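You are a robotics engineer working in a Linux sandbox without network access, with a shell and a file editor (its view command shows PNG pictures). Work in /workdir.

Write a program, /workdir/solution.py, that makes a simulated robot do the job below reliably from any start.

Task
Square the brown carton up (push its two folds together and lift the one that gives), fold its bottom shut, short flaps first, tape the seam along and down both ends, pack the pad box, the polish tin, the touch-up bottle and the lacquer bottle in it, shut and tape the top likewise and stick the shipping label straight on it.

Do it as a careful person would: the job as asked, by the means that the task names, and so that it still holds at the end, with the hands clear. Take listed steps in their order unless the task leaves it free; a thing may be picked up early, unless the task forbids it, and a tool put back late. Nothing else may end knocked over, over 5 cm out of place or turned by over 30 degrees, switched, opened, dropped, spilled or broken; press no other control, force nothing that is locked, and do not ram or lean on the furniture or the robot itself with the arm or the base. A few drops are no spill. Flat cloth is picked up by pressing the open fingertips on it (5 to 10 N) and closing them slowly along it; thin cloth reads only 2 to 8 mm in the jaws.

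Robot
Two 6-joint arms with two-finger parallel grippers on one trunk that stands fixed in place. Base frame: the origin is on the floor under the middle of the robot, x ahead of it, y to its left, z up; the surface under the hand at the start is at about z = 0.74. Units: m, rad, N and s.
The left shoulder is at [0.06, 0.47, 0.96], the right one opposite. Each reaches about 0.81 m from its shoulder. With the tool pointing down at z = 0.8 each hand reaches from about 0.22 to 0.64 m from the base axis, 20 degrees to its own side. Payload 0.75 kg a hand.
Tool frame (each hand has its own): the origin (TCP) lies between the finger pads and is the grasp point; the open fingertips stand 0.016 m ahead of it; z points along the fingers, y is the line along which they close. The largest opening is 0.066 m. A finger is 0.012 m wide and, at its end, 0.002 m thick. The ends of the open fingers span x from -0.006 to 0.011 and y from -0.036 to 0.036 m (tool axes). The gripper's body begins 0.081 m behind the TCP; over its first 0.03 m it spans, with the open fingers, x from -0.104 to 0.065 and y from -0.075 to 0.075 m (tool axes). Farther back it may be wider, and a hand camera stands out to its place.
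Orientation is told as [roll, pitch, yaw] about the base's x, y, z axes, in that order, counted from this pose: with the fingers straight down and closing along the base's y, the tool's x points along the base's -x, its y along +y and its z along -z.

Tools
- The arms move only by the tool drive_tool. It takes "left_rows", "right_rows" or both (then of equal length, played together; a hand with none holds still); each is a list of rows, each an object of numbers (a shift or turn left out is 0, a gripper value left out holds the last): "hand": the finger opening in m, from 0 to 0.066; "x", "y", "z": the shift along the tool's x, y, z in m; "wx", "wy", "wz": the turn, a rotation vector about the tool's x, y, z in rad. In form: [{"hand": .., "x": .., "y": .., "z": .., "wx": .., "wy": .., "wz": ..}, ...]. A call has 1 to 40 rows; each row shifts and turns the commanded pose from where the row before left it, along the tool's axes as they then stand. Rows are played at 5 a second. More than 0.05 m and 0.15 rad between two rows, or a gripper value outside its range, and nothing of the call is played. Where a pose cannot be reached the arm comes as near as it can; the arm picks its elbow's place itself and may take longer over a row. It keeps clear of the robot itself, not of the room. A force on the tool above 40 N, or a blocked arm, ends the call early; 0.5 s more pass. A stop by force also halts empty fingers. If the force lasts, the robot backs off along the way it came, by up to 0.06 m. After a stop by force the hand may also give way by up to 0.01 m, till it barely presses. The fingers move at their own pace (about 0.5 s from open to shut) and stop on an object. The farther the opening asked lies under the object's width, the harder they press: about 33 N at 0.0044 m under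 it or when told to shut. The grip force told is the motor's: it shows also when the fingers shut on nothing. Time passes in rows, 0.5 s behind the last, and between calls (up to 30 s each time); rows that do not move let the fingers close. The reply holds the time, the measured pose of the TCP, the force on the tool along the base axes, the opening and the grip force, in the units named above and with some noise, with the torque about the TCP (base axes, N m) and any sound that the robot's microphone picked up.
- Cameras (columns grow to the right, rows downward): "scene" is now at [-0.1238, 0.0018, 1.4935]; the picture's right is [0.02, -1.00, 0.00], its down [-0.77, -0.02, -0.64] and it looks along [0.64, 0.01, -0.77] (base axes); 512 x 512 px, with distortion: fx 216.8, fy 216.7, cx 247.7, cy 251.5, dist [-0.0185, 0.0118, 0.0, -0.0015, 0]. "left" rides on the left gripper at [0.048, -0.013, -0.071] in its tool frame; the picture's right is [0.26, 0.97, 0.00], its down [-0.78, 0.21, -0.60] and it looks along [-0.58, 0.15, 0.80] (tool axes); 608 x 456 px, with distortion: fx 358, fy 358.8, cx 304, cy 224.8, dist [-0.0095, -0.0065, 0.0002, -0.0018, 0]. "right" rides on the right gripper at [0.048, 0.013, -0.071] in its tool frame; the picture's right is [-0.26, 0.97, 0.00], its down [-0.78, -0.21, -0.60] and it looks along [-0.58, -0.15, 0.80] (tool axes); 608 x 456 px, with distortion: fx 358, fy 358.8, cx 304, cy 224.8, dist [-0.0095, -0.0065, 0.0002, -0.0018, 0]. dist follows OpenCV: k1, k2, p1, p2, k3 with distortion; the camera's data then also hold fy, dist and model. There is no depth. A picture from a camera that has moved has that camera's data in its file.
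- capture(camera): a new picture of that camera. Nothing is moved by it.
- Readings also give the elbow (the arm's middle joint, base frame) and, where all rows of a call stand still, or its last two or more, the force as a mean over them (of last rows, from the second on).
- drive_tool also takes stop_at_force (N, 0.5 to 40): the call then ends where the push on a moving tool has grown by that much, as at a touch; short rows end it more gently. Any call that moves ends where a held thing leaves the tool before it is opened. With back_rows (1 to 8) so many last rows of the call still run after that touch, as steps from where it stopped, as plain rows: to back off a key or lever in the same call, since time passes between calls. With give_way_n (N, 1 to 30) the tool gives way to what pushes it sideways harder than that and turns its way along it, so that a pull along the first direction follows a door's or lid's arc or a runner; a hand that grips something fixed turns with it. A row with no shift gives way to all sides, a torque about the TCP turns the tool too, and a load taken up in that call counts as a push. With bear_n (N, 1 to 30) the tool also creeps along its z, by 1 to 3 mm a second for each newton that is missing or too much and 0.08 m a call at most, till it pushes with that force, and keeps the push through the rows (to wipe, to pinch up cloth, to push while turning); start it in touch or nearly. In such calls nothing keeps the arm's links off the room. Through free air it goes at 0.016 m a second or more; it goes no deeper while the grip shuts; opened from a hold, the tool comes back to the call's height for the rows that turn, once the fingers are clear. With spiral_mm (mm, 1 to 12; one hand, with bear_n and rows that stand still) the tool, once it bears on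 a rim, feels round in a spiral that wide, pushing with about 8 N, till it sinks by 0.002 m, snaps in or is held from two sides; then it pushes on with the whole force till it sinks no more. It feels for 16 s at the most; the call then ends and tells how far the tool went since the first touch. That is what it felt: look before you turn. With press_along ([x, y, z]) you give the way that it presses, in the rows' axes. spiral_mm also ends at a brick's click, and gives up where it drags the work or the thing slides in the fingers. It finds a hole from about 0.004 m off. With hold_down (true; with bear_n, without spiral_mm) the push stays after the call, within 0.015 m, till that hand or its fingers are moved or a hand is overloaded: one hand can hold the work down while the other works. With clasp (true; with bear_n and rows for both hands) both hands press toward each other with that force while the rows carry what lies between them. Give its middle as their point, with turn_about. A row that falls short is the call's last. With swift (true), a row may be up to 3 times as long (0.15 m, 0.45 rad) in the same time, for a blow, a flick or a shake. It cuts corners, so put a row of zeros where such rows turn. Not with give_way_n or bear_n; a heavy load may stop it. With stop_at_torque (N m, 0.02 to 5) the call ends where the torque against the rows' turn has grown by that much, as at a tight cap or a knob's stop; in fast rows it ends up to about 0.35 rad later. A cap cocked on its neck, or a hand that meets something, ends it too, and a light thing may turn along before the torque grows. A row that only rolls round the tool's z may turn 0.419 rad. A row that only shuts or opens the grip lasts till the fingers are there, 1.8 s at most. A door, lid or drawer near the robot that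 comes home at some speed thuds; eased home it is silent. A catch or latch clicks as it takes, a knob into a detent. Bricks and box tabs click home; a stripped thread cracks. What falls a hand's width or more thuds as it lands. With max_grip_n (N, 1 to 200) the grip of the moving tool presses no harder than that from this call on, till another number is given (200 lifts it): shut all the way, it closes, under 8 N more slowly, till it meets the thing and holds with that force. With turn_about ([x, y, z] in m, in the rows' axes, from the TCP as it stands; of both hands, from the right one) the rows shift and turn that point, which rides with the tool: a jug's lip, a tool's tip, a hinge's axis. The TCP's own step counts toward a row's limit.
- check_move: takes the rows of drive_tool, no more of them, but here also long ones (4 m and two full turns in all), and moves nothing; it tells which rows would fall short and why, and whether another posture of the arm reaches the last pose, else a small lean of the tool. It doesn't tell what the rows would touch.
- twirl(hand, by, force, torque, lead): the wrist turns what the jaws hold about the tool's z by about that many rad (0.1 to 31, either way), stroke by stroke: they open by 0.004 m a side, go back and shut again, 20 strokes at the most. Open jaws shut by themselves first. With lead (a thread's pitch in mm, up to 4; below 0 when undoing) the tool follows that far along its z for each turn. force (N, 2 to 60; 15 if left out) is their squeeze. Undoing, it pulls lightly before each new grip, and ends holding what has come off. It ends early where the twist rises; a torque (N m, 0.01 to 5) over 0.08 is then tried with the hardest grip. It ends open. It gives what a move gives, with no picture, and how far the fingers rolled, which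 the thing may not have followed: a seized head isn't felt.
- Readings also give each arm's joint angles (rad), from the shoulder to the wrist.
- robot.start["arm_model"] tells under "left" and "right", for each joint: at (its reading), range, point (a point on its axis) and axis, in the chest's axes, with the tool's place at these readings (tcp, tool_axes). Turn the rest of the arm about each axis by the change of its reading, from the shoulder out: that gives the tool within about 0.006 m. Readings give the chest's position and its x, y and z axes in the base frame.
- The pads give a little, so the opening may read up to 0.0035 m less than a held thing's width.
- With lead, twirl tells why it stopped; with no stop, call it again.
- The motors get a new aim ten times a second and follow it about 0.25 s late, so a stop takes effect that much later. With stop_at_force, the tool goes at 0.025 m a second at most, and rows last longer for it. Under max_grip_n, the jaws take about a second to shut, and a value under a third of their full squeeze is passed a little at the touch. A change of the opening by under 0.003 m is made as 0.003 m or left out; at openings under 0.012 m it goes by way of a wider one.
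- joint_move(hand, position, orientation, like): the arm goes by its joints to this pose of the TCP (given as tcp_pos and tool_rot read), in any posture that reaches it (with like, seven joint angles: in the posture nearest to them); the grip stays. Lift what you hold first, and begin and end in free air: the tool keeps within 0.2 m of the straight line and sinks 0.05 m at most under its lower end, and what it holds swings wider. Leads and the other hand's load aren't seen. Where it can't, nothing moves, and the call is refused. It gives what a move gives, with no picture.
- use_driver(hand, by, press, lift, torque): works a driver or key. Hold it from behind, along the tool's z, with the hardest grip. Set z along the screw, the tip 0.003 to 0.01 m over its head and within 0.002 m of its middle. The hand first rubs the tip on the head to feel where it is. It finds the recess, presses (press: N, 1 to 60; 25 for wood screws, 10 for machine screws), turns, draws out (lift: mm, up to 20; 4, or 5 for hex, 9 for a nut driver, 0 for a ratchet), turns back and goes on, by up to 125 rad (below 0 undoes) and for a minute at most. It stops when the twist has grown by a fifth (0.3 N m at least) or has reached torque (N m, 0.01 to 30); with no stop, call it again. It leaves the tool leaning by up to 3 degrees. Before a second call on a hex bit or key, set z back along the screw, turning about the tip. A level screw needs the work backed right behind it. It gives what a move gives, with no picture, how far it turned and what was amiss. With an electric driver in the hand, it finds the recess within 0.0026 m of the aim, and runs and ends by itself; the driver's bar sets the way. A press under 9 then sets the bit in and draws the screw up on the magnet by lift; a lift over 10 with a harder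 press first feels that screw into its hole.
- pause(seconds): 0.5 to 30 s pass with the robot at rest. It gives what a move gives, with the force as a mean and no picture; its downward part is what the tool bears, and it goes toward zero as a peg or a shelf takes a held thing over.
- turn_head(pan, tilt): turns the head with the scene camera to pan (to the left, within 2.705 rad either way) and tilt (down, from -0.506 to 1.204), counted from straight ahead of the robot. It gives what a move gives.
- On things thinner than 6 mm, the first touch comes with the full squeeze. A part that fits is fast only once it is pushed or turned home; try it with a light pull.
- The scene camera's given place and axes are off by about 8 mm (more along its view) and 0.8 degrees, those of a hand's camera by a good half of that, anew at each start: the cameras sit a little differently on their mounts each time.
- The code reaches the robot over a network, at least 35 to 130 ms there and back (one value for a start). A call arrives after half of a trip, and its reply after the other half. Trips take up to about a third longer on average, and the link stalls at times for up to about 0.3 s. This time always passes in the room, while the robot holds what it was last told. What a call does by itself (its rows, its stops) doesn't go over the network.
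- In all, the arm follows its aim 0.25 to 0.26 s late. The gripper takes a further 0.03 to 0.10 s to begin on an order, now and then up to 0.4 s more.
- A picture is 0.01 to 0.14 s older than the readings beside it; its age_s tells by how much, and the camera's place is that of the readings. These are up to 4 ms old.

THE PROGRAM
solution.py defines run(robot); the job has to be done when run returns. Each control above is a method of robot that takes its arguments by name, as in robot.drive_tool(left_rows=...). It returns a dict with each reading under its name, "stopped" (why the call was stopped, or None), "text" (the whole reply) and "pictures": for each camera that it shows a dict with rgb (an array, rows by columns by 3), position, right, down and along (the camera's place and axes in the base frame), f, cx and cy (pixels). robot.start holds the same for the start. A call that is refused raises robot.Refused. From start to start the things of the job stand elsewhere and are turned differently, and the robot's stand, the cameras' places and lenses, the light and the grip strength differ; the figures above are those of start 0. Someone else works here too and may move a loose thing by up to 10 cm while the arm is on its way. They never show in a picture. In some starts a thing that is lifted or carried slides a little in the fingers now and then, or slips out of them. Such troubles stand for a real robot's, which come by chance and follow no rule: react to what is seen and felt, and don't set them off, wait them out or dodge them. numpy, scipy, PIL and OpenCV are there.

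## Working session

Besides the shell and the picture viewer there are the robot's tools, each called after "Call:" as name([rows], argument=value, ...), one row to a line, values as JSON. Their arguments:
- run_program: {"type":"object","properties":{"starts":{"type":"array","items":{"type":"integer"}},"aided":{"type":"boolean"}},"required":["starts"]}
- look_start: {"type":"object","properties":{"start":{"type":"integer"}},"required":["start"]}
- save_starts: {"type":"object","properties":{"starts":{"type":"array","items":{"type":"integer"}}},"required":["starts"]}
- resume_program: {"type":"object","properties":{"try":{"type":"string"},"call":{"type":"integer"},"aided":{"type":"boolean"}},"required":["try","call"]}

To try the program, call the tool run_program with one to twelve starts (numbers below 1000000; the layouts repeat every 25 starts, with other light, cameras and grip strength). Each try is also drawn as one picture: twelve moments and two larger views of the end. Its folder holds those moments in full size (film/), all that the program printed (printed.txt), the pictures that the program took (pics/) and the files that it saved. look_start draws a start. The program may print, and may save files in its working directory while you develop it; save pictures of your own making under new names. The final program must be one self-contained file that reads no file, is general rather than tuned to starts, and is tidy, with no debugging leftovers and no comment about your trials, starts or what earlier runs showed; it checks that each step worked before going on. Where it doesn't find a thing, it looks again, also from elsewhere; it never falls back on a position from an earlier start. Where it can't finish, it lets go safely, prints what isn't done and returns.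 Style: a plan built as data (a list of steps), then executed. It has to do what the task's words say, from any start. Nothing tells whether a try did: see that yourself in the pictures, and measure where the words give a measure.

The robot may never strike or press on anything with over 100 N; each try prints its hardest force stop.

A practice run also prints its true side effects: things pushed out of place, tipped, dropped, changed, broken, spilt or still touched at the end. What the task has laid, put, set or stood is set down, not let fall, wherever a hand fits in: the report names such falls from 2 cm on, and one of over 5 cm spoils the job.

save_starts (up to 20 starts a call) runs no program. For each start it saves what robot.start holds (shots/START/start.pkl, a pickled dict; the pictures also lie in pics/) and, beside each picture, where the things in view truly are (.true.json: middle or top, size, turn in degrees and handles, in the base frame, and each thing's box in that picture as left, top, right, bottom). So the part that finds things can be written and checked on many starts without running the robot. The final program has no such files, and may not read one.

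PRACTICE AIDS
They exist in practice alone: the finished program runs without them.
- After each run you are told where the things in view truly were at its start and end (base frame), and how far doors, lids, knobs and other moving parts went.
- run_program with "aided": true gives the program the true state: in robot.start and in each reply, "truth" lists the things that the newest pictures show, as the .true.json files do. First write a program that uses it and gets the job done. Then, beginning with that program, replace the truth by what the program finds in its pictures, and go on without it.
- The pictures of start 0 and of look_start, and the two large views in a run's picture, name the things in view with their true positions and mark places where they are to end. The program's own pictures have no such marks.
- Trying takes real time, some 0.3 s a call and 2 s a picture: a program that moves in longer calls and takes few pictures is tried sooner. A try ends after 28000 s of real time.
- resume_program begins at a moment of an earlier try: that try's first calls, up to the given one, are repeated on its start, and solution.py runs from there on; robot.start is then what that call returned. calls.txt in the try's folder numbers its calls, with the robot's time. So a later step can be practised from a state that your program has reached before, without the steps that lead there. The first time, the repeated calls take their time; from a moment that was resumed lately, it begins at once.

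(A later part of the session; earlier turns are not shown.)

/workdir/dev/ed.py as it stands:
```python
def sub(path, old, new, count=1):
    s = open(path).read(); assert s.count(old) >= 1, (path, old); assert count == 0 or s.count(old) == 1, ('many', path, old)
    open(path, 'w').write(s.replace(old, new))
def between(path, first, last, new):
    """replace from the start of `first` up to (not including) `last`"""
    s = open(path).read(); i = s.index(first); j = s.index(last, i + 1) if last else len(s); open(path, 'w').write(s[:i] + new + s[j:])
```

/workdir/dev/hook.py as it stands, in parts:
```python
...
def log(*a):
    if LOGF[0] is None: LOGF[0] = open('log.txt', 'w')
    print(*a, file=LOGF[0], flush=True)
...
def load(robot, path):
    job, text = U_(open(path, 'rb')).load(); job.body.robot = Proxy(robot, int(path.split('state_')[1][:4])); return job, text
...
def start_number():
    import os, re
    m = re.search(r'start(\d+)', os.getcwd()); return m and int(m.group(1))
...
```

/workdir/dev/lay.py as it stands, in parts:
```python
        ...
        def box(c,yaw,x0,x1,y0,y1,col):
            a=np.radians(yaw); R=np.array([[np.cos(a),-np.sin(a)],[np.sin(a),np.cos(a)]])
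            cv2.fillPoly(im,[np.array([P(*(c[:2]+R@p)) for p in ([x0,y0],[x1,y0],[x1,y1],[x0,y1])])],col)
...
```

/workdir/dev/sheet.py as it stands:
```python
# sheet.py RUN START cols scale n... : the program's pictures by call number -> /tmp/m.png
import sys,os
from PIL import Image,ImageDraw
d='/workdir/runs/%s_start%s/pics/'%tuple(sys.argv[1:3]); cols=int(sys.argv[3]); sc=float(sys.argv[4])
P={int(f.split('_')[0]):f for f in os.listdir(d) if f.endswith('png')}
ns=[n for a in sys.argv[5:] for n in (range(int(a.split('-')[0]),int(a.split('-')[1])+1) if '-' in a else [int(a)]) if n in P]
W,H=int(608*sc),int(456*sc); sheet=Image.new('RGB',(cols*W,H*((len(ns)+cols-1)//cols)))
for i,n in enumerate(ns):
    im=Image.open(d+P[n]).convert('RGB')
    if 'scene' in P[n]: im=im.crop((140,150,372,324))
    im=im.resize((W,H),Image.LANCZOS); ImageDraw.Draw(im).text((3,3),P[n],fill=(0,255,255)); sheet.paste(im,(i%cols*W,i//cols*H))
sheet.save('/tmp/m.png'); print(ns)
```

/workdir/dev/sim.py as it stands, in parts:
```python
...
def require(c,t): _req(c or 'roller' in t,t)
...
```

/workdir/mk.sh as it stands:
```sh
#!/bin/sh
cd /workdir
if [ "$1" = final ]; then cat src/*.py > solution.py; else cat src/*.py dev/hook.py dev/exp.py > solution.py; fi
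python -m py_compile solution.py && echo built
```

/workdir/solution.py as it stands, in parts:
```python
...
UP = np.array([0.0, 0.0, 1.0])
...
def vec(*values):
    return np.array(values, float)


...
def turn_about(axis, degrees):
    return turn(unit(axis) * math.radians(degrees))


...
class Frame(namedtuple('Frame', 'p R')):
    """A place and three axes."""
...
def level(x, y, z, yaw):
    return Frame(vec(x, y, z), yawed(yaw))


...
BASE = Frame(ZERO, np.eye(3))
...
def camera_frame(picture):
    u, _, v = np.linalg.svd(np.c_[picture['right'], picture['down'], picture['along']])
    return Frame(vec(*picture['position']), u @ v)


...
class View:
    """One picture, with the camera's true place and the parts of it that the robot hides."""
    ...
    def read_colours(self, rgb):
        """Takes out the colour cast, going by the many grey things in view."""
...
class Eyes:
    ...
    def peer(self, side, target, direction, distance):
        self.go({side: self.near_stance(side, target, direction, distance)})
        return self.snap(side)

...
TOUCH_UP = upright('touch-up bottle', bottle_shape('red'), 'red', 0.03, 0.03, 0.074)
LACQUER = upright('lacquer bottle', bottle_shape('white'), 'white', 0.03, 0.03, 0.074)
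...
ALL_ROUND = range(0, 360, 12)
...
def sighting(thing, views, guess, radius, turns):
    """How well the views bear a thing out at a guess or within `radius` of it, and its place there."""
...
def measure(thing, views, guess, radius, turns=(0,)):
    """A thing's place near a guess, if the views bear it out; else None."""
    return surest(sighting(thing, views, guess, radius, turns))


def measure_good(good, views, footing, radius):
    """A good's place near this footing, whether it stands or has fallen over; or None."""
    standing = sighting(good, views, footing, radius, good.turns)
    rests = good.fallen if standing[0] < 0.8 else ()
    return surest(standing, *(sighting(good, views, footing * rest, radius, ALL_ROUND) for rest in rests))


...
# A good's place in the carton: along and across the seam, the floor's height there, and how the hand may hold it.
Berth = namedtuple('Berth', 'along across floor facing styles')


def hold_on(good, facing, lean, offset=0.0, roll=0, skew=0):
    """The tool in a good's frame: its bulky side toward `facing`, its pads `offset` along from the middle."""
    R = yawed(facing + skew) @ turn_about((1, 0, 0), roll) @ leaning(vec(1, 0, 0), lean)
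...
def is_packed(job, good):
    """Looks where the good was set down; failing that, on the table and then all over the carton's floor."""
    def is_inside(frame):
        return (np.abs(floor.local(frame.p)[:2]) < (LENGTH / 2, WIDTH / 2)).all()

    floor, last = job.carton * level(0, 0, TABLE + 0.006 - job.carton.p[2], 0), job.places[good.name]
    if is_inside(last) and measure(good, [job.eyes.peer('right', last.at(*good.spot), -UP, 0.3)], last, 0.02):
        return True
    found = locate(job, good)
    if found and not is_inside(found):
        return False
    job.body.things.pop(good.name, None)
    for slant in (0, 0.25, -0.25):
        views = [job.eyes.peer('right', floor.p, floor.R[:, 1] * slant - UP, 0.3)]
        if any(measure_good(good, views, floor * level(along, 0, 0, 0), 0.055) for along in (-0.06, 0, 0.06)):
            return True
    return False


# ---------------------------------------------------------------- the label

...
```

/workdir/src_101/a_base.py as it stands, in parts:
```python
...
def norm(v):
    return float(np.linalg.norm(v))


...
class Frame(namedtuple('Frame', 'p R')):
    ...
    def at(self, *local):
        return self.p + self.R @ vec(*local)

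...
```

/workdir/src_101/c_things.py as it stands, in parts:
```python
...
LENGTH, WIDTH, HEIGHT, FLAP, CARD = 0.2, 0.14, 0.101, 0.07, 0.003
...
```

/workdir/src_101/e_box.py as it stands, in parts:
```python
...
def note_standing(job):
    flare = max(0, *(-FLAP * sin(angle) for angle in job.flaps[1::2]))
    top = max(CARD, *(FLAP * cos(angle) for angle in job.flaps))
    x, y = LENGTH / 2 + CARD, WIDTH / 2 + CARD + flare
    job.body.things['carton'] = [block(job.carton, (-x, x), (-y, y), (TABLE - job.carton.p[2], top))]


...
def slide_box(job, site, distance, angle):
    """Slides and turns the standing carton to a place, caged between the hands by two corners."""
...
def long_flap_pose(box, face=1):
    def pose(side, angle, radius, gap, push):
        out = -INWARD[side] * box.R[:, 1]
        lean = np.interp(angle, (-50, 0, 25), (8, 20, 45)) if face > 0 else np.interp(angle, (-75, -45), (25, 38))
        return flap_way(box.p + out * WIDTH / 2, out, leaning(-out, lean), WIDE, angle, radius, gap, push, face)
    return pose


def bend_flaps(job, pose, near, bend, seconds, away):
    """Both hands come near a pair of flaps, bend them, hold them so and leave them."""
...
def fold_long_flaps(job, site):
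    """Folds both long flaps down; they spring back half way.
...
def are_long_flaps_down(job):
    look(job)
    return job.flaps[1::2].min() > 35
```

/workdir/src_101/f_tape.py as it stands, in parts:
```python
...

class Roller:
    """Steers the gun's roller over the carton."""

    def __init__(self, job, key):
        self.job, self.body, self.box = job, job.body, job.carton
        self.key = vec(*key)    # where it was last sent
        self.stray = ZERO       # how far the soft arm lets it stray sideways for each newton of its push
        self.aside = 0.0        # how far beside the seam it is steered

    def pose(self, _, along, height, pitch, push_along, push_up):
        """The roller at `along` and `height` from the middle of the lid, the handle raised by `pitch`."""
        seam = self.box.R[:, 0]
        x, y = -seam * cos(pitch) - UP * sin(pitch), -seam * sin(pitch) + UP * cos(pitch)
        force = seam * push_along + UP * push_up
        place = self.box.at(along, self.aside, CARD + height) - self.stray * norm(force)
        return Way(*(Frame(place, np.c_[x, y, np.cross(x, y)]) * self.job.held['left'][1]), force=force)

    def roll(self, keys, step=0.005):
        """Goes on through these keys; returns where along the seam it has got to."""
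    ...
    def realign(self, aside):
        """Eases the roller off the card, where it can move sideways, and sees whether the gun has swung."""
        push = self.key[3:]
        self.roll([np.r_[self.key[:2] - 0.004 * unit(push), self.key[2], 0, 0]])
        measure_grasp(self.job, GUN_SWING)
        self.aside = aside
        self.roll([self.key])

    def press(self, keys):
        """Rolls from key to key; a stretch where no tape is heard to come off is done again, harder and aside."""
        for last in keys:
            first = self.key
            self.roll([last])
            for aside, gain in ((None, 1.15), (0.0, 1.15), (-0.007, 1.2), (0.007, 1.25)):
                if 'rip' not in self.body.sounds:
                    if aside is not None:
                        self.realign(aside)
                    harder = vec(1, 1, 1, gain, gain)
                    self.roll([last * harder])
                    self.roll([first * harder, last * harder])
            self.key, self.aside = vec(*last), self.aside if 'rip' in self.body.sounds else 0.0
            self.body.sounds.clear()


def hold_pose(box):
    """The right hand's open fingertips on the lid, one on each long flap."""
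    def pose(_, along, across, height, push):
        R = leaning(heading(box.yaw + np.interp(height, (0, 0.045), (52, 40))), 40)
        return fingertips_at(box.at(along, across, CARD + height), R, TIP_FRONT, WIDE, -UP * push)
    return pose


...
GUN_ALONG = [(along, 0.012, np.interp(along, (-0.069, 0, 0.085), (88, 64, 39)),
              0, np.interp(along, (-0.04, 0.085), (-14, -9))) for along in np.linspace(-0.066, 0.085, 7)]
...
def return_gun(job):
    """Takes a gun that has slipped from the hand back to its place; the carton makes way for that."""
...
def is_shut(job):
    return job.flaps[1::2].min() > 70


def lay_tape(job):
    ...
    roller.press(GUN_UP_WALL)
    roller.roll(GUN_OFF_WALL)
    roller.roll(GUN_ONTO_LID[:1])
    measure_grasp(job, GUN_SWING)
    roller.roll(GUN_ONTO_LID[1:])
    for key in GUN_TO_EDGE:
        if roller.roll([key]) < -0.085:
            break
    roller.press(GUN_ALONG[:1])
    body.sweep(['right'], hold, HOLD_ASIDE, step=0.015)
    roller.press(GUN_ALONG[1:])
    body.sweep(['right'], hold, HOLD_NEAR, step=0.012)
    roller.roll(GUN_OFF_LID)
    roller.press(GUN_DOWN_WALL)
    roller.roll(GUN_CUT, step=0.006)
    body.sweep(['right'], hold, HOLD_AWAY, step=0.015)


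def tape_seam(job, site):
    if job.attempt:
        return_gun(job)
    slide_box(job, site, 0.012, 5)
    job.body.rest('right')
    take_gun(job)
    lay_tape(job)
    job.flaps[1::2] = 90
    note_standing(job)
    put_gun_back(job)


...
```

```bash
cd /workdir && cat > dev/across.py <<'EOF'
# across.py RUN... : true and believed place of the roller beside the seam, by key
import sys,re,glob,collections,numpy as np
D=collections.defaultdict(list)
for run in sys.argv[1:]:
    for p in sorted(glob.glob('/workdir/runs/%s_start*/log.txt'%run)):
        end=None
        for l in open(p):
            if l.startswith('## tape the'): end=l.split()[3]
            m=re.search(r' roll (\S+) .*ROLLER \((\S+) (\S+) (\S+)\) pitch (\S+) roll (\S+) yaw (\S+) \| mine \((\S+) (\S+) (\S+)\)',l)
            if m: D[m.group(1)].append([float(x) for x in m.groups()[1:]]+[end=='top'])
for k,v in D.items():
    v=np.array(v)
    if len(v)>=4:
        f=lambda a:'%5.1f+-%3.1f[%3d %3d]'%(a.mean(),a.std(),a.min(),a.max())
        print('%-28s n%3d true %s mine %s diff %s along %s dal %4.1f roll %4.1f'%(k,len(v),f(v[:,1]),f(v[:,7]),f(v[:,1]-v[:,7]),f(v[:,0]),(v[:,0]-v[:,6]).mean(),v[:,4].mean()))
EOF
for r in 086 087 088 089 090 091 092 093 094 095 096 098 099 100 101 103; do echo -n "$r:$(grep -l ROLLER runs/${r}_start*/log.txt 2>/dev/null | wc -l) "; done; echo; python dev/across.py 088 089 090 091 092 093 094 095 096 098 099 100 101 103
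```

```text
086:0 087:12 088:0 089:12 090:0 091:1 092:0 093:0 094:0 095:0 096:0 098:7 099:1 100:1 101:1 103:2 
-0.138,-0.03,92,0,0          n 40 true   0.8+-3.5[ -8   8] mine   0.2+-1.2[ -3   2] diff   0.6+-3.2[ -5   9] along -140.0+-2.1[-146 -137] dal -1.0 roll -0.2
-0.13,-0.043,92,0,0          n 40 true   0.0+-2.7[ -6   5] mine  -0.1+-1.2[ -3   2] diff   0.1+-2.7[ -6   5] along -129.7+-2.1[-135 -125] dal -1.5 roll -0.2
-0.118,-0.043,92,0,0         n 40 true   2.4+-3.8[ -4  19] mine  -0.2+-1.1[ -2   2] diff   2.6+-3.6[ -4  18] along -121.8+-2.4[-128 -118] dal -2.6 roll -0.5
-0.115,-0.043,92,5.5,0       n 26 true   2.0+-3.8[ -5  16] mine  -0.7+-1.7[ -4   2] diff   2.7+-4.1[ -4  18] along -116.2+-1.2[-120 -115] dal -8.8 roll -0.4
-0.115,-0.012,92,5.5,1       n 26 true   4.2+-7.3[ -4  36] mine  -0.1+-1.3[ -4   2] diff   4.2+-6.9[ -3  35] along -115.7+-0.9[-118 -114] dal -13.1 roll -0.2
-0.115,-0.012,92,6.32,1.15   n 20 true  14.1+-13.6[  0  42] mine  -1.2+-3.6[ -9   8] diff  15.3+-14.5[  3  43] along -115.7+-1.5[-118 -111] dal -17.2 roll  1.9
-0.115,-0.004,92,0,1         n 40 true   4.8+-7.5[ -3  42] mine  -0.5+-1.5[ -4   3] diff   5.3+-7.1[ -2  41] along -118.6+-2.3[-123 -114] dal -5.9 roll -0.1
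-0.076,0.012,92,0,-14        n 40 true   8.0+-6.8[  1  43] mine   3.7+-1.3[  1   6] diff   4.3+-6.7[ -2  37] along -78.4+-3.0[-84 -73] dal -3.5 roll  0.5
-0.081,0.012,92,0,-14        n 40 true   7.8+-6.5[  1  42] mine   2.8+-1.3[  1   6] diff   5.0+-6.0[ -1  37] along -80.7+-3.1[-86 -75] dal  0.4 roll  0.8
-0.088,0.012,92,0,-14        n 40 true   6.5+-6.2[  0  38] mine  -0.6+-0.9[ -4   1] diff   7.2+-6.5[  0  40] along -82.4+-2.8[-88 -76] dal  2.9 roll  1.4
-0.066,0.012,87,0,-14        n 40 true   9.6+-6.5[  3  41] mine   3.7+-1.2[  2   6] diff   5.9+-6.6[ -1  39] along -72.7+-4.6[-84 -62] dal  4.2 roll  1.2
-0.0408,0.012,78.2,0,-14     n 39 true   4.8+-5.3[ -2  29] mine  -0.5+-0.9[ -2   2] diff   5.4+-5.2[ -2  30] along -35.1+-2.7[-42 -30] dal  1.9 roll  1.2
-0.0157,0.012,69.4,0,-13     n 38 true   3.2+-3.1[ -2  11] mine  -1.2+-1.0[ -3   2] diff   4.4+-3.4[ -2  13] along -13.0+-3.0[-20  -4] dal -0.7 roll  0.8
0.0095,0.012,61.2,0,-12      n 38 true   4.2+-3.1[ -1  12] mine  -0.0+-1.2[ -2   2] diff   4.2+-3.0[ -2  13] along   9.4+-3.6[  2  18] dal -1.7 roll  0.5
0.0347,0.012,53.8,0,-11      n 38 true   2.8+-3.1[ -3  11] mine  -0.9+-1.2[ -4   1] diff   3.7+-3.0[ -3  12] along  28.6+-3.5[ 21  37] dal -4.4 roll  0.5
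0.0598,0.012,46.4,0,-10      n 38 true   2.4+-2.7[ -3   9] mine  -1.1+-1.1[ -3   1] diff   3.5+-2.6[ -1  11] along  56.7+-2.6[ 52  62] dal -4.3 roll  0.4
0.085,0.012,39,0,-9          n 38 true   2.9+-3.0[ -2  10] mine  -0.3+-1.0[ -2   2] diff   3.2+-3.2[ -2  12] along  81.7+-1.9[ 77  86] dal -3.7 roll  0.3
0.121,-0.011,35,0,-1         n 38 true   2.6+-3.4[ -3  12] mine  -0.5+-1.2[ -3   2] diff   3.1+-3.0[ -2  10] along 123.1+-2.2[118 127] dal -1.7 roll  0.3
0.115,-0.011,35,-6.5,-1      n 38 true   4.3+-3.4[ -3  10] mine   1.8+-1.5[ -1   6] diff   2.4+-3.1[ -3  10] along 116.0+-0.8[114 118] dal 10.1 roll  0.4
0.115,-0.04,35,-6.5,-1       n 38 true   2.7+-3.2[ -6   9] mine   0.5+-1.0[ -2   3] diff   2.2+-2.9[ -4   7] along 115.8+-0.8[114 118] dal 10.8 roll  0.4
0.135,0.03,58,0,0            n 38 true   2.5+-3.9[ -9   9] mine   0.9+-1.3[ -2   3] diff   1.6+-4.0[-11  10] along 148.3+-4.6[131 157] dal 13.6 roll  0.1
-0.115,-0.043,92,6.32,0      n 20 true   8.9+-6.9[  2  25] mine  -0.9+-2.6[ -9   2] diff   9.8+-8.3[  3  29] along -115.5+-1.1[-118 -114] dal -13.7 roll  0.2
-0.066,0.012,87,0,-16.1      n  8 true  37.2+-13.4[ 20  64] mine  -1.9+-3.9[ -7   4] diff  39.1+-13.8[ 20  68] along -63.4+-3.9[-70 -59] dal  3.2 roll 10.8
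-0.066,0.012,87,0,-18.2      n  4 true  55.2+-20.4[ 33  85] mine   6.8+-3.6[  2  12] diff  48.5+-19.1[ 27  73] along -60.8+-3.7[-64 -55] dal  6.2 roll 14.8
-0.0408,0.012,78.2,0,-16.1   n  4 true  41.5+-9.1[ 27  51] mine  -2.2+-5.5[ -7   7] diff  43.8+-8.6[ 30  53] along -37.0+-4.9[-44 -31] dal  2.8 roll 14.2
-0.089,0.012,92,0,-14        n 19 true   5.5+-3.8[ -2  12] mine  -0.4+-0.6[ -1   1] diff   5.9+-3.9[ -1  13] along -84.8+-3.3[-91 -77] dal  3.3 roll  1.2
-0.115,-0.043,92,6.1,0       n 14 true   0.9+-2.3[ -4   6] mine  -2.0+-1.0[ -3   0] diff   2.9+-2.2[ -1   6] along -115.5+-0.7[-117 -114] dal -10.4 roll -0.1
-0.115,-0.012,92,6.1,1       n 14 true   2.4+-1.8[ -1   6] mine  -0.6+-0.8[ -2   1] diff   3.1+-2.1[  0   7] along -116.0+-0.9[-117 -114] dal -15.4 roll -0.3
-0.115,-0.012,92,7.01,1.15   n  6 true   3.0+-2.1[  1   7] mine   0.2+-1.5[ -2   3] diff   2.8+-1.8[  1   6] along -115.8+-0.9[-117 -115] dal -20.7 roll -0.3
-0.117,0.018,92,0,1          n 14 true   2.6+-2.6[ -1   9] mine  -0.5+-1.2[ -2   2] diff   3.1+-2.5[ -1   7] along -123.3+-2.7[-127 -117] dal -6.4 roll -0.6
```

```bash
cd /workdir && export OMP_NUM_THREADS=1 OPENBLAS_NUM_THREADS=1 && python dev/sheet.py 105 126 3 0.75 874-876
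```

```text
[874, 875, 876]
```

View /tmp/m.png

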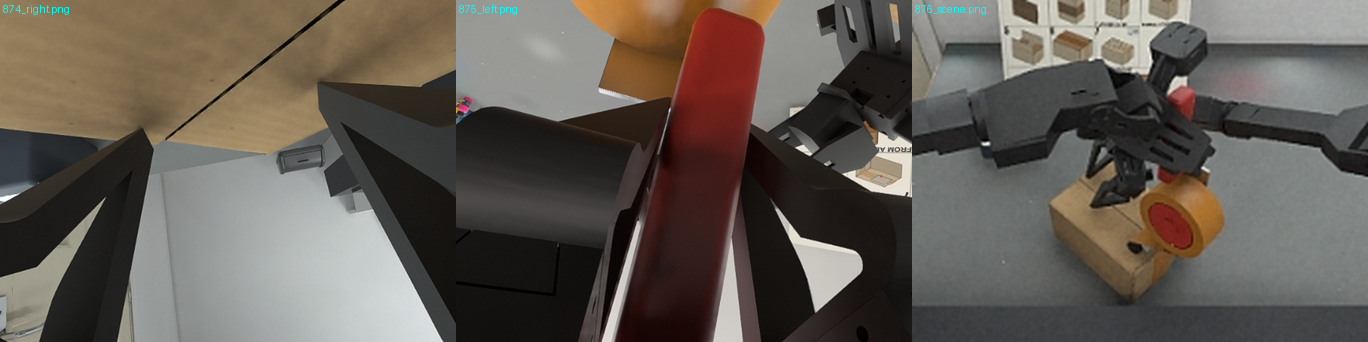

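```bash
cd /workdir && export OMP_NUM_THREADS=1 OPENBLAS_NUM_THREADS=1 && sed -i "s/f=lambda a:'%5.1f+-%3.1f\[%3d %3d\]'%(a.mean(),a.std(),a.min(),a.max())/f=lambda a:'%4.1f[%3d %3d|%3d %3d]'%(np.median(a),a.min(),*np.percentile(a,(10,90)),a.max())/" dev/across.py && python dev/across.py 089 091 098 099 100 101 103 | cut -c1-112 | sed -n '3p;7,19p;26,30p'
python - <<'EOF'
exec(open('/workdir/dev/ed.py').read())
sub('src/g_goods.py', '''    job.body.things.pop(good.name, None)
    for slant in (0, 0.25, -0.25):
        views = [job.eyes.peer('right', floor.p, floor.R[:, 1] * slant - UP, 0.3)]
        if any(measure_good(good, views, floor * level(along, 0, 0, 0), 0.055) for along in (-0.06, 0, 0.06)):
            return True
    return False
''', '''    job.body.things.pop(good.name, None)
    guesses = [floor * level(along, 0, 0, 0) * rest
               for rest in (BASE, *good.fallen, *PROPPED) for along in (-0.06, 0, 0.06)]
    for slant in (0, 0.25, -0.25):
        views = [job.eyes.peer('right', floor.p, floor.R[:, 1] * slant - UP, 0.3)]
        if any(measure(good, views, guess, 0.055, ALL_ROUND) for guess in guesses):
            return True
    return False
''')
sub('src/g_goods.py', '''Berth = namedtuple('Berth', 'along across floor facing styles')
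''', '''Berth = namedtuple('Berth', 'along across floor facing styles')

# How a good may come to rest against a wall of the carton, or against another good.
PROPPED = [Frame(UP * 0.012, turn_about((0, 1, 0), tilt)) for tilt in (30, 55)]
''')
EOF
./mk.sh final; cat > /tmp/t.py <<'EOF'
import json,sys,time
sys.path.insert(0,'/workdir')
from solution import *
from PIL import Image
def view(run,n):
    p='/workdir/runs/%s/pics/%d_right'%(run,n); d=json.load(open(p+'.json')); v=View.__new__(View)
    v.camera='right'; v.focus,v.centre=vec(d['f'],d['fy']),vec(d['cx'],d['cy']); v.distortion=vec(*d['dist']); v.frame=camera_frame(d)
    v.read_colours(np.array(Image.open(p+'.png').convert('RGB'))); v.maps={}; v.hidden=np.zeros(v.hue.shape,bool); return v
floor=level(.35,.003,.746,43)
for n in (708,766,769,772):
    v=view('102_start129',n)
    for good in (TOUCH_UP,LACQUER):
        t=time.time()
        print(n,good.name,[round(max(sighting(good,[v],floor*level(a,0,0,0)*rest,.055,ALL_ROUND)[0] for a in (-.06,0,.06)),2) for rest in (BASE,*good.fallen,*PROPPED)],round(time.time()-t,1))
EOF
python /tmp/t.py
```

```text
-0.118,-0.043,92,0,0         n 40 true  2.0[ -4  -1|  6  19] mine  0.0[ -2  -2|  1   2] diff  2.0[ -4  -1|  6  1
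-0.115,-0.004,92,0,1         n 40 true  3.0[ -3  -1|  8  42] mine -1.0[ -4  -2|  1   3] diff  4.0[ -2   0|  8  4
-0.076,0.012,92,0,-14        n 40 true  6.5[  1   3| 11  43] mine  4.0[  1   2|  6   6] diff  3.0[ -2  -1|  7  3
-0.081,0.012,92,0,-14        n 40 true  6.0[  1   3| 11  42] mine  2.5[  1   1|  5   6] diff  3.5[ -1   1|  8  3
-0.088,0.012,92,0,-14        n 40 true  5.0[  0   2| 11  38] mine -0.5[ -4  -2|  0   1] diff  6.0[  0   2| 11  4
-0.066,0.012,87,0,-14        n 40 true  9.0[  3   4| 14  41] mine  4.0[  2   2|  5   6] diff  5.0[ -1   1|  9  3
-0.0408,0.012,78.2,0,-14     n 39 true  4.0[ -2   0|  9  29] mine -1.0[ -2  -2|  1   2] diff  5.0[ -2   0|  9  3
-0.0157,0.012,69.4,0,-13     n 38 true  3.0[ -2   0|  8  11] mine -1.0[ -3  -2|  0   2] diff  4.0[ -2   0|  9  1
0.0095,0.012,61.2,0,-12      n 38 true  4.0[ -1   0|  8  12] mine  0.0[ -2  -1|  2   2] diff  4.0[ -2   0|  7  1
0.0347,0.012,53.8,0,-11      n 38 true  2.0[ -3  -1|  6  11] mine -1.0[ -4  -2|  0   1] diff  3.0[ -3   0|  7  1
0.0598,0.012,46.4,0,-10      n 38 true  2.0[ -3  -1|  5   9] mine -1.0[ -3  -2|  0   1] diff  3.0[ -1   0|  7  1
0.085,0.012,39,0,-9          n 38 true  2.0[ -2  -1|  7  10] mine  0.0[ -2  -1|  1   2] diff  2.0[ -2   0|  7  1
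0.121,-0.011,35,0,-1         n 38 true  2.0[ -3  -2|  6  12] mine -0.5[ -3  -2|  1   2] diff  2.0[ -2   0|  7  1
0.115,-0.011,35,-6.5,-1      n 38 true  4.0[ -3   0|  9  10] mine  2.0[ -1   0|  3   6] diff  2.0[ -3  -1|  7  1
-0.089,0.012,92,0,-14        n 19 true  5.0[ -2   1| 11  12] mine  0.0[ -1  -1|  0   1] diff  6.0[ -1   0| 11  1
-0.115,-0.043,92,6.1,0       n 14 true  0.5[ -4  -1|  3   6] mine -2.0[ -3  -3| -1   0] diff  3.0[ -1   0|  6   
-0.115,-0.012,92,6.1,1       n 14 true  3.0[ -1   0|  4   6] mine -1.0[ -2  -1|  0   1] diff  3.0[  0   1|  6   
-0.115,-0.012,92,7.01,1.15   n  6 true  2.5[  1   1|  5   7] mine  0.0[ -2  -1|  1   3] diff  2.5[  1   1|  5   
-0.117,0.018,92,0,1          n 14 true  2.0[ -1   0|  5   9] mine -1.0[ -2  -1|  1   2] diff  2.5[ -1   0|  6   
built
708 touch-up bottle [np.float64(0.22), np.float64(0.31), np.float64(0.56), np.float64(0.41)] 2.5
708 lacquer bottle [np.float64(0.38), np.float64(0.32), np.float64(0.38), np.float64(0.44)] 2.6
766 touch-up bottle [np.float64(0.33), np.float64(0.3), np.float64(0.61), np.float64(0.52)] 2.7
766 lacquer bottle [np.float64(0.35), np.float64(0.29), np.float64(0.33), np.float64(0.3)] 2.8
769 touch-up bottle [np.float64(0.31), np.float64(0.32), np.float64(0.52), np.float64(0.6)] 2.5
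769 lacquer bottle [np.float64(0.35), np.float64(0.28), np.float64(0.3), np.float64(0.32)] 2.3
772 touch-up bottle [np.float64(0.19), np.float64(0.32), np.float64(0.5), np.float64(0.35)] 2.4
772 lacquer bottle [np.float64(0.33), np.float64(0.25), np.float64(0.32), np.float64(0.27)] 2.4
```

```bash
cd /workdir && export OMP_NUM_THREADS=1 OPENBLAS_NUM_THREADS=1 && python - <<'EOF'
exec(open('/workdir/dev/ed.py').read())
sub('src/f_tape.py', '''class Roller:
    """Steers the gun's roller over the carton."""
''', '''class Roller:
    """Steers the gun's roller over the carton."""

    DRIFT = (-0.115, -0.09, -0.066, -0.04), (0.002, 0.005, 0.008, 0.003)    # how far the push takes it left, by place
''')
sub('src/f_tape.py', '''        place = self.box.at(along, self.aside, CARD + height) - self.stray * norm(force)
''', '''        across = self.aside - np.interp(along, *self.DRIFT)
        place = self.box.at(along, across, CARD + height) - self.stray * norm(force)
''')
between('src/f_tape.py', '''    def press(self, keys):''', '''

def hold_pose(box):''', '''    def press(self, keys):
        """Rolls from key to key; a stretch where no tape is heard to come off is done again, harder and aside.

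        Returns whether it was heard on the last stretch.
        """
        is_heard = False
        for last in keys:
            first = self.key
            self.roll([last])
            for aside, gain in ((None, 1.15), (0.0, 1.15), (-0.008, 1.2), (0.008, 1.25)):
                if 'rip' not in self.body.sounds:
                    if aside is not None:
                        self.realign(aside)
                    harder = vec(1, 1, 1, gain, gain)
                    self.roll([last * harder])
                    self.roll([first * harder, last * harder])
            is_heard = 'rip' in self.body.sounds
            self.key, self.aside = vec(*last), self.aside if is_heard else 0.0
            self.body.sounds.clear()
        return is_heard
''')
sub('src/f_tape.py', '''    roller.press(GUN_ALONG[:1])
''', '''    require(roller.press(GUN_ALONG[:1]) or is_shut(job), 'no tape comes off on the lid')
''')
sub('src/f_tape.py', '''    if job.attempt:
        return_gun(job)
    slide_box(job, site, 0.012, 5)
''', '''    if job.attempt:
        return_gun(job)
        if not are_long_flaps_down(job):
            fold_long_flaps(job, site)
            require(are_long_flaps_down(job), 'the long flaps have sprung up')
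    slide_box(job, site, 0.012, 5)
''')
EOF
./mk.sh final && python dev/lint.py; sed -n 1,40p dev/sim.py | cut -c1-200; python dev/sheet.py 102 126 4 0.55 900-925 | tail -1
```

```text
built
unused [] [] set()
twice set()
long [] trailing [] lines 2735
# offline logic test: fake kinematic robot, vision replaced by the truth; reports failures and least gaps per step
import glob,sys,pickle,time,traceback
for f in sorted(glob.glob('/workdir/src/*.py')): exec(compile(open(f).read(),f,'exec'))
exec(open('/workdir/dev/lay.py').read().split("if __name__")[0])
s_=open('/workdir/dev/off.py').read(); exec(s_[s_.index('class Fake'):])
np.set_printoptions(suppress=True,linewidth=200,precision=3)
LEAF=pickle.load(open('/workdir/dev/leaf.pkl','rb'))
def simulate(n):
    seed,n=n,n%25; o=lay(n); F=Fake(startof(n)); job=Job(F); b=job.body; out=[]
    if seed>=25:
        rnd=np.random.default_rng(seed); E=np.load('/workdir/dev/errs.npy'); k=2*rnd.integers(len(E)//2)
        for i,a in enumerate(b.arms.values()): a.errors=E[k+i]
    T={g.name:level(*o[g.name]['centre'][:2],TABLE,o[g.name]['yaw']) for g in GOODS}
    x=o.get('red tape gun',dict(centre=[.474,.363,.769],yaw=9)); T[GUN.name]=level(*x['centre'],x['yaw'])*level(.1415,-.0505,0,0)
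    x=o['shipping label']; T['label']=level(*x['centre'],x['yaw']+90)
    yaw=o['brown carton inside']['yaw']+90; p=vec(*o['brown carton back wall']['centre'])+heading(yaw+90)*.14; T['carton']=level(p[0],p[1],TABLE,yaw)
    G=globals(); G.update(ORIG)
    class V: frame=None
    Eyes.snap=lambda s,c:V(); Eyes.calibrate=lambda s,v,sh,f:(f,.9)
    G['hunt']=lambda job,th,v,**k:[T[th.name]]; G['shows_tape']=lambda *a:True
    G['sighting']=lambda th,v,g,*a:(.9,T[th.name] if norm(T[th.name].p-g.p)<.03 else g)
    def lac(job,shape_for,gs,sp): watch(job,job.carton.place(corners_of(shape_for(*gs[0])).mean(0))); return vec(*gs[0])
    G['look_at_carton']=lac
    G['fit']=lambda v,m,g,*a:Fit(vec(*g),.9,100,0)
    def sg(job,side,frame,h,**k): T[job.held[side][0].name]=frame; ORIG['set_good'](job,side,frame,h,**k); F.held[side]=0
    G['set_good']=sg
    def pg(job,good,side,hold): F.held[side]=good.spans[0][1][1]*2; ORIG['pick_good'](job,good,side,hold)
    G['pick_good']=pg
    def ca(job,good,side,hold,goal): info.append('%s:%s%d'%(good.name[:3],side[0],np.degrees(np.arccos(-hold.R[2,2])))); ORIG['carry'](job,good,side,hold,goal)
    G['carry']=ca
    def tg(job): F.held['left']=.02; ORIG['take_gun'](job); F.held['left']=0
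    G['take_gun']=tg
    def pp(job,l): r=ORIG['plan_pinch'](job,l); info.append('pinch%d/%d'%r); return r
    G['plan_pinch']=pp
    class S(list):
        def __contains__(s,x): return True
    b.sounds=S(); worst={}; info=[]
    leaf=block(level(*LEAF[n][0],LEAF[n][1])*Frame(ZERO,turn_about((0,1,0),27)),(0,.01),(-.21,.21),(0,.297)) if n not in (5,6,13) else block(Frame(vec(.7,0,.74),turn_about((0,1,0),27)),(0,.01),(-.3,.3
    play=Body.play
    def spy(tracks,**k):
[902, 903, 904, 907, 908, 909, 913, 916, 919, 920, 921, 925]
```

```bash
cd /workdir && export OMP_NUM_THREADS=1 OPENBLAS_NUM_THREADS=1 && (python dev/sim.py 0 7 12 2>&1 | cut -c1-200 | tail -8)
cat > dev/exp.py <<'EOF'
S_ = start_number(); TRIES = 9
UNTIL = 'tape the top' if S_ in (126, 116, 117) else 'tape the bottom'
_pose = Roller.pose; _lay = lay_tape; _taped = is_taped; BAD = [0]
def pose_(self, side, along, *a):
    w = _pose(self, side, along, *a)
    return w._replace(p=w.p + self.box.R[:, 1] * BAD[0] * np.interp(along, (-.115, -.095), (0, 1)))
Roller.pose = pose_
def lay_tape(job):
    BAD[0] = .026 * (job.attempt == 0 and (S_ in (114, 115) or (S_ == 116 and job.lower > 0)))
    try: _lay(job)
    finally: BAD[0] = 0
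_ret = return_gun
def return_gun(job):
    _ret(job)
    if S_ == 115 and job.attempt == 1:
        log('   FLARE on purpose')
        bend_flaps(job, long_flap_pose(job.carton, face=-1), near=[(55, 0.1, 0.03, 0), (55, 0.062, 0.012, 0)], bend=[(55, 0.058, 0.003, 0), (0, .055, .003, 1), (-30, .05, 0, 2)], seconds=6, away=[(0, 0.05, 0, 0), (15, 0.055, 0.015, 0), (15, 0.09, 0.025, 0)])
        job.flaps[1::2] = 0; note_standing(job)
EOF
./mk.sh
```

```text
 0 t=1443 cpu=30 tou:r9 pol:r9 pad:r19 lac:r39 pinch25/0  | 8tape_seam/l/tape g=-18 8tape_seam/r/arm=-2 18tape_seam/l/tape g=-18 18tape_seam/r/arm=-2 20stick_labe/l/label=1
 7 t=1474 cpu=30 pol:r9 tou:r9 pad:r18 lac:l29 lac:r9 pinch25/0  | 8tape_seam/l/tape g=-18 8tape_seam/r/arm=-2 18tape_seam/l/tape g=-18 18tape_seam/r/arm=-2 20stick_labe/l/label=1
12 t=1413 cpu=24 pol:r9 lac:r9 tou:r9 pad:r19 pinch25/0  | 8tape_seam/l/tape g=-18 8tape_seam/r/arm=-2 18tape_seam/l/tape g=-18 18tape_seam/r/arm=-2 20stick_labe/l/label=1
built
```

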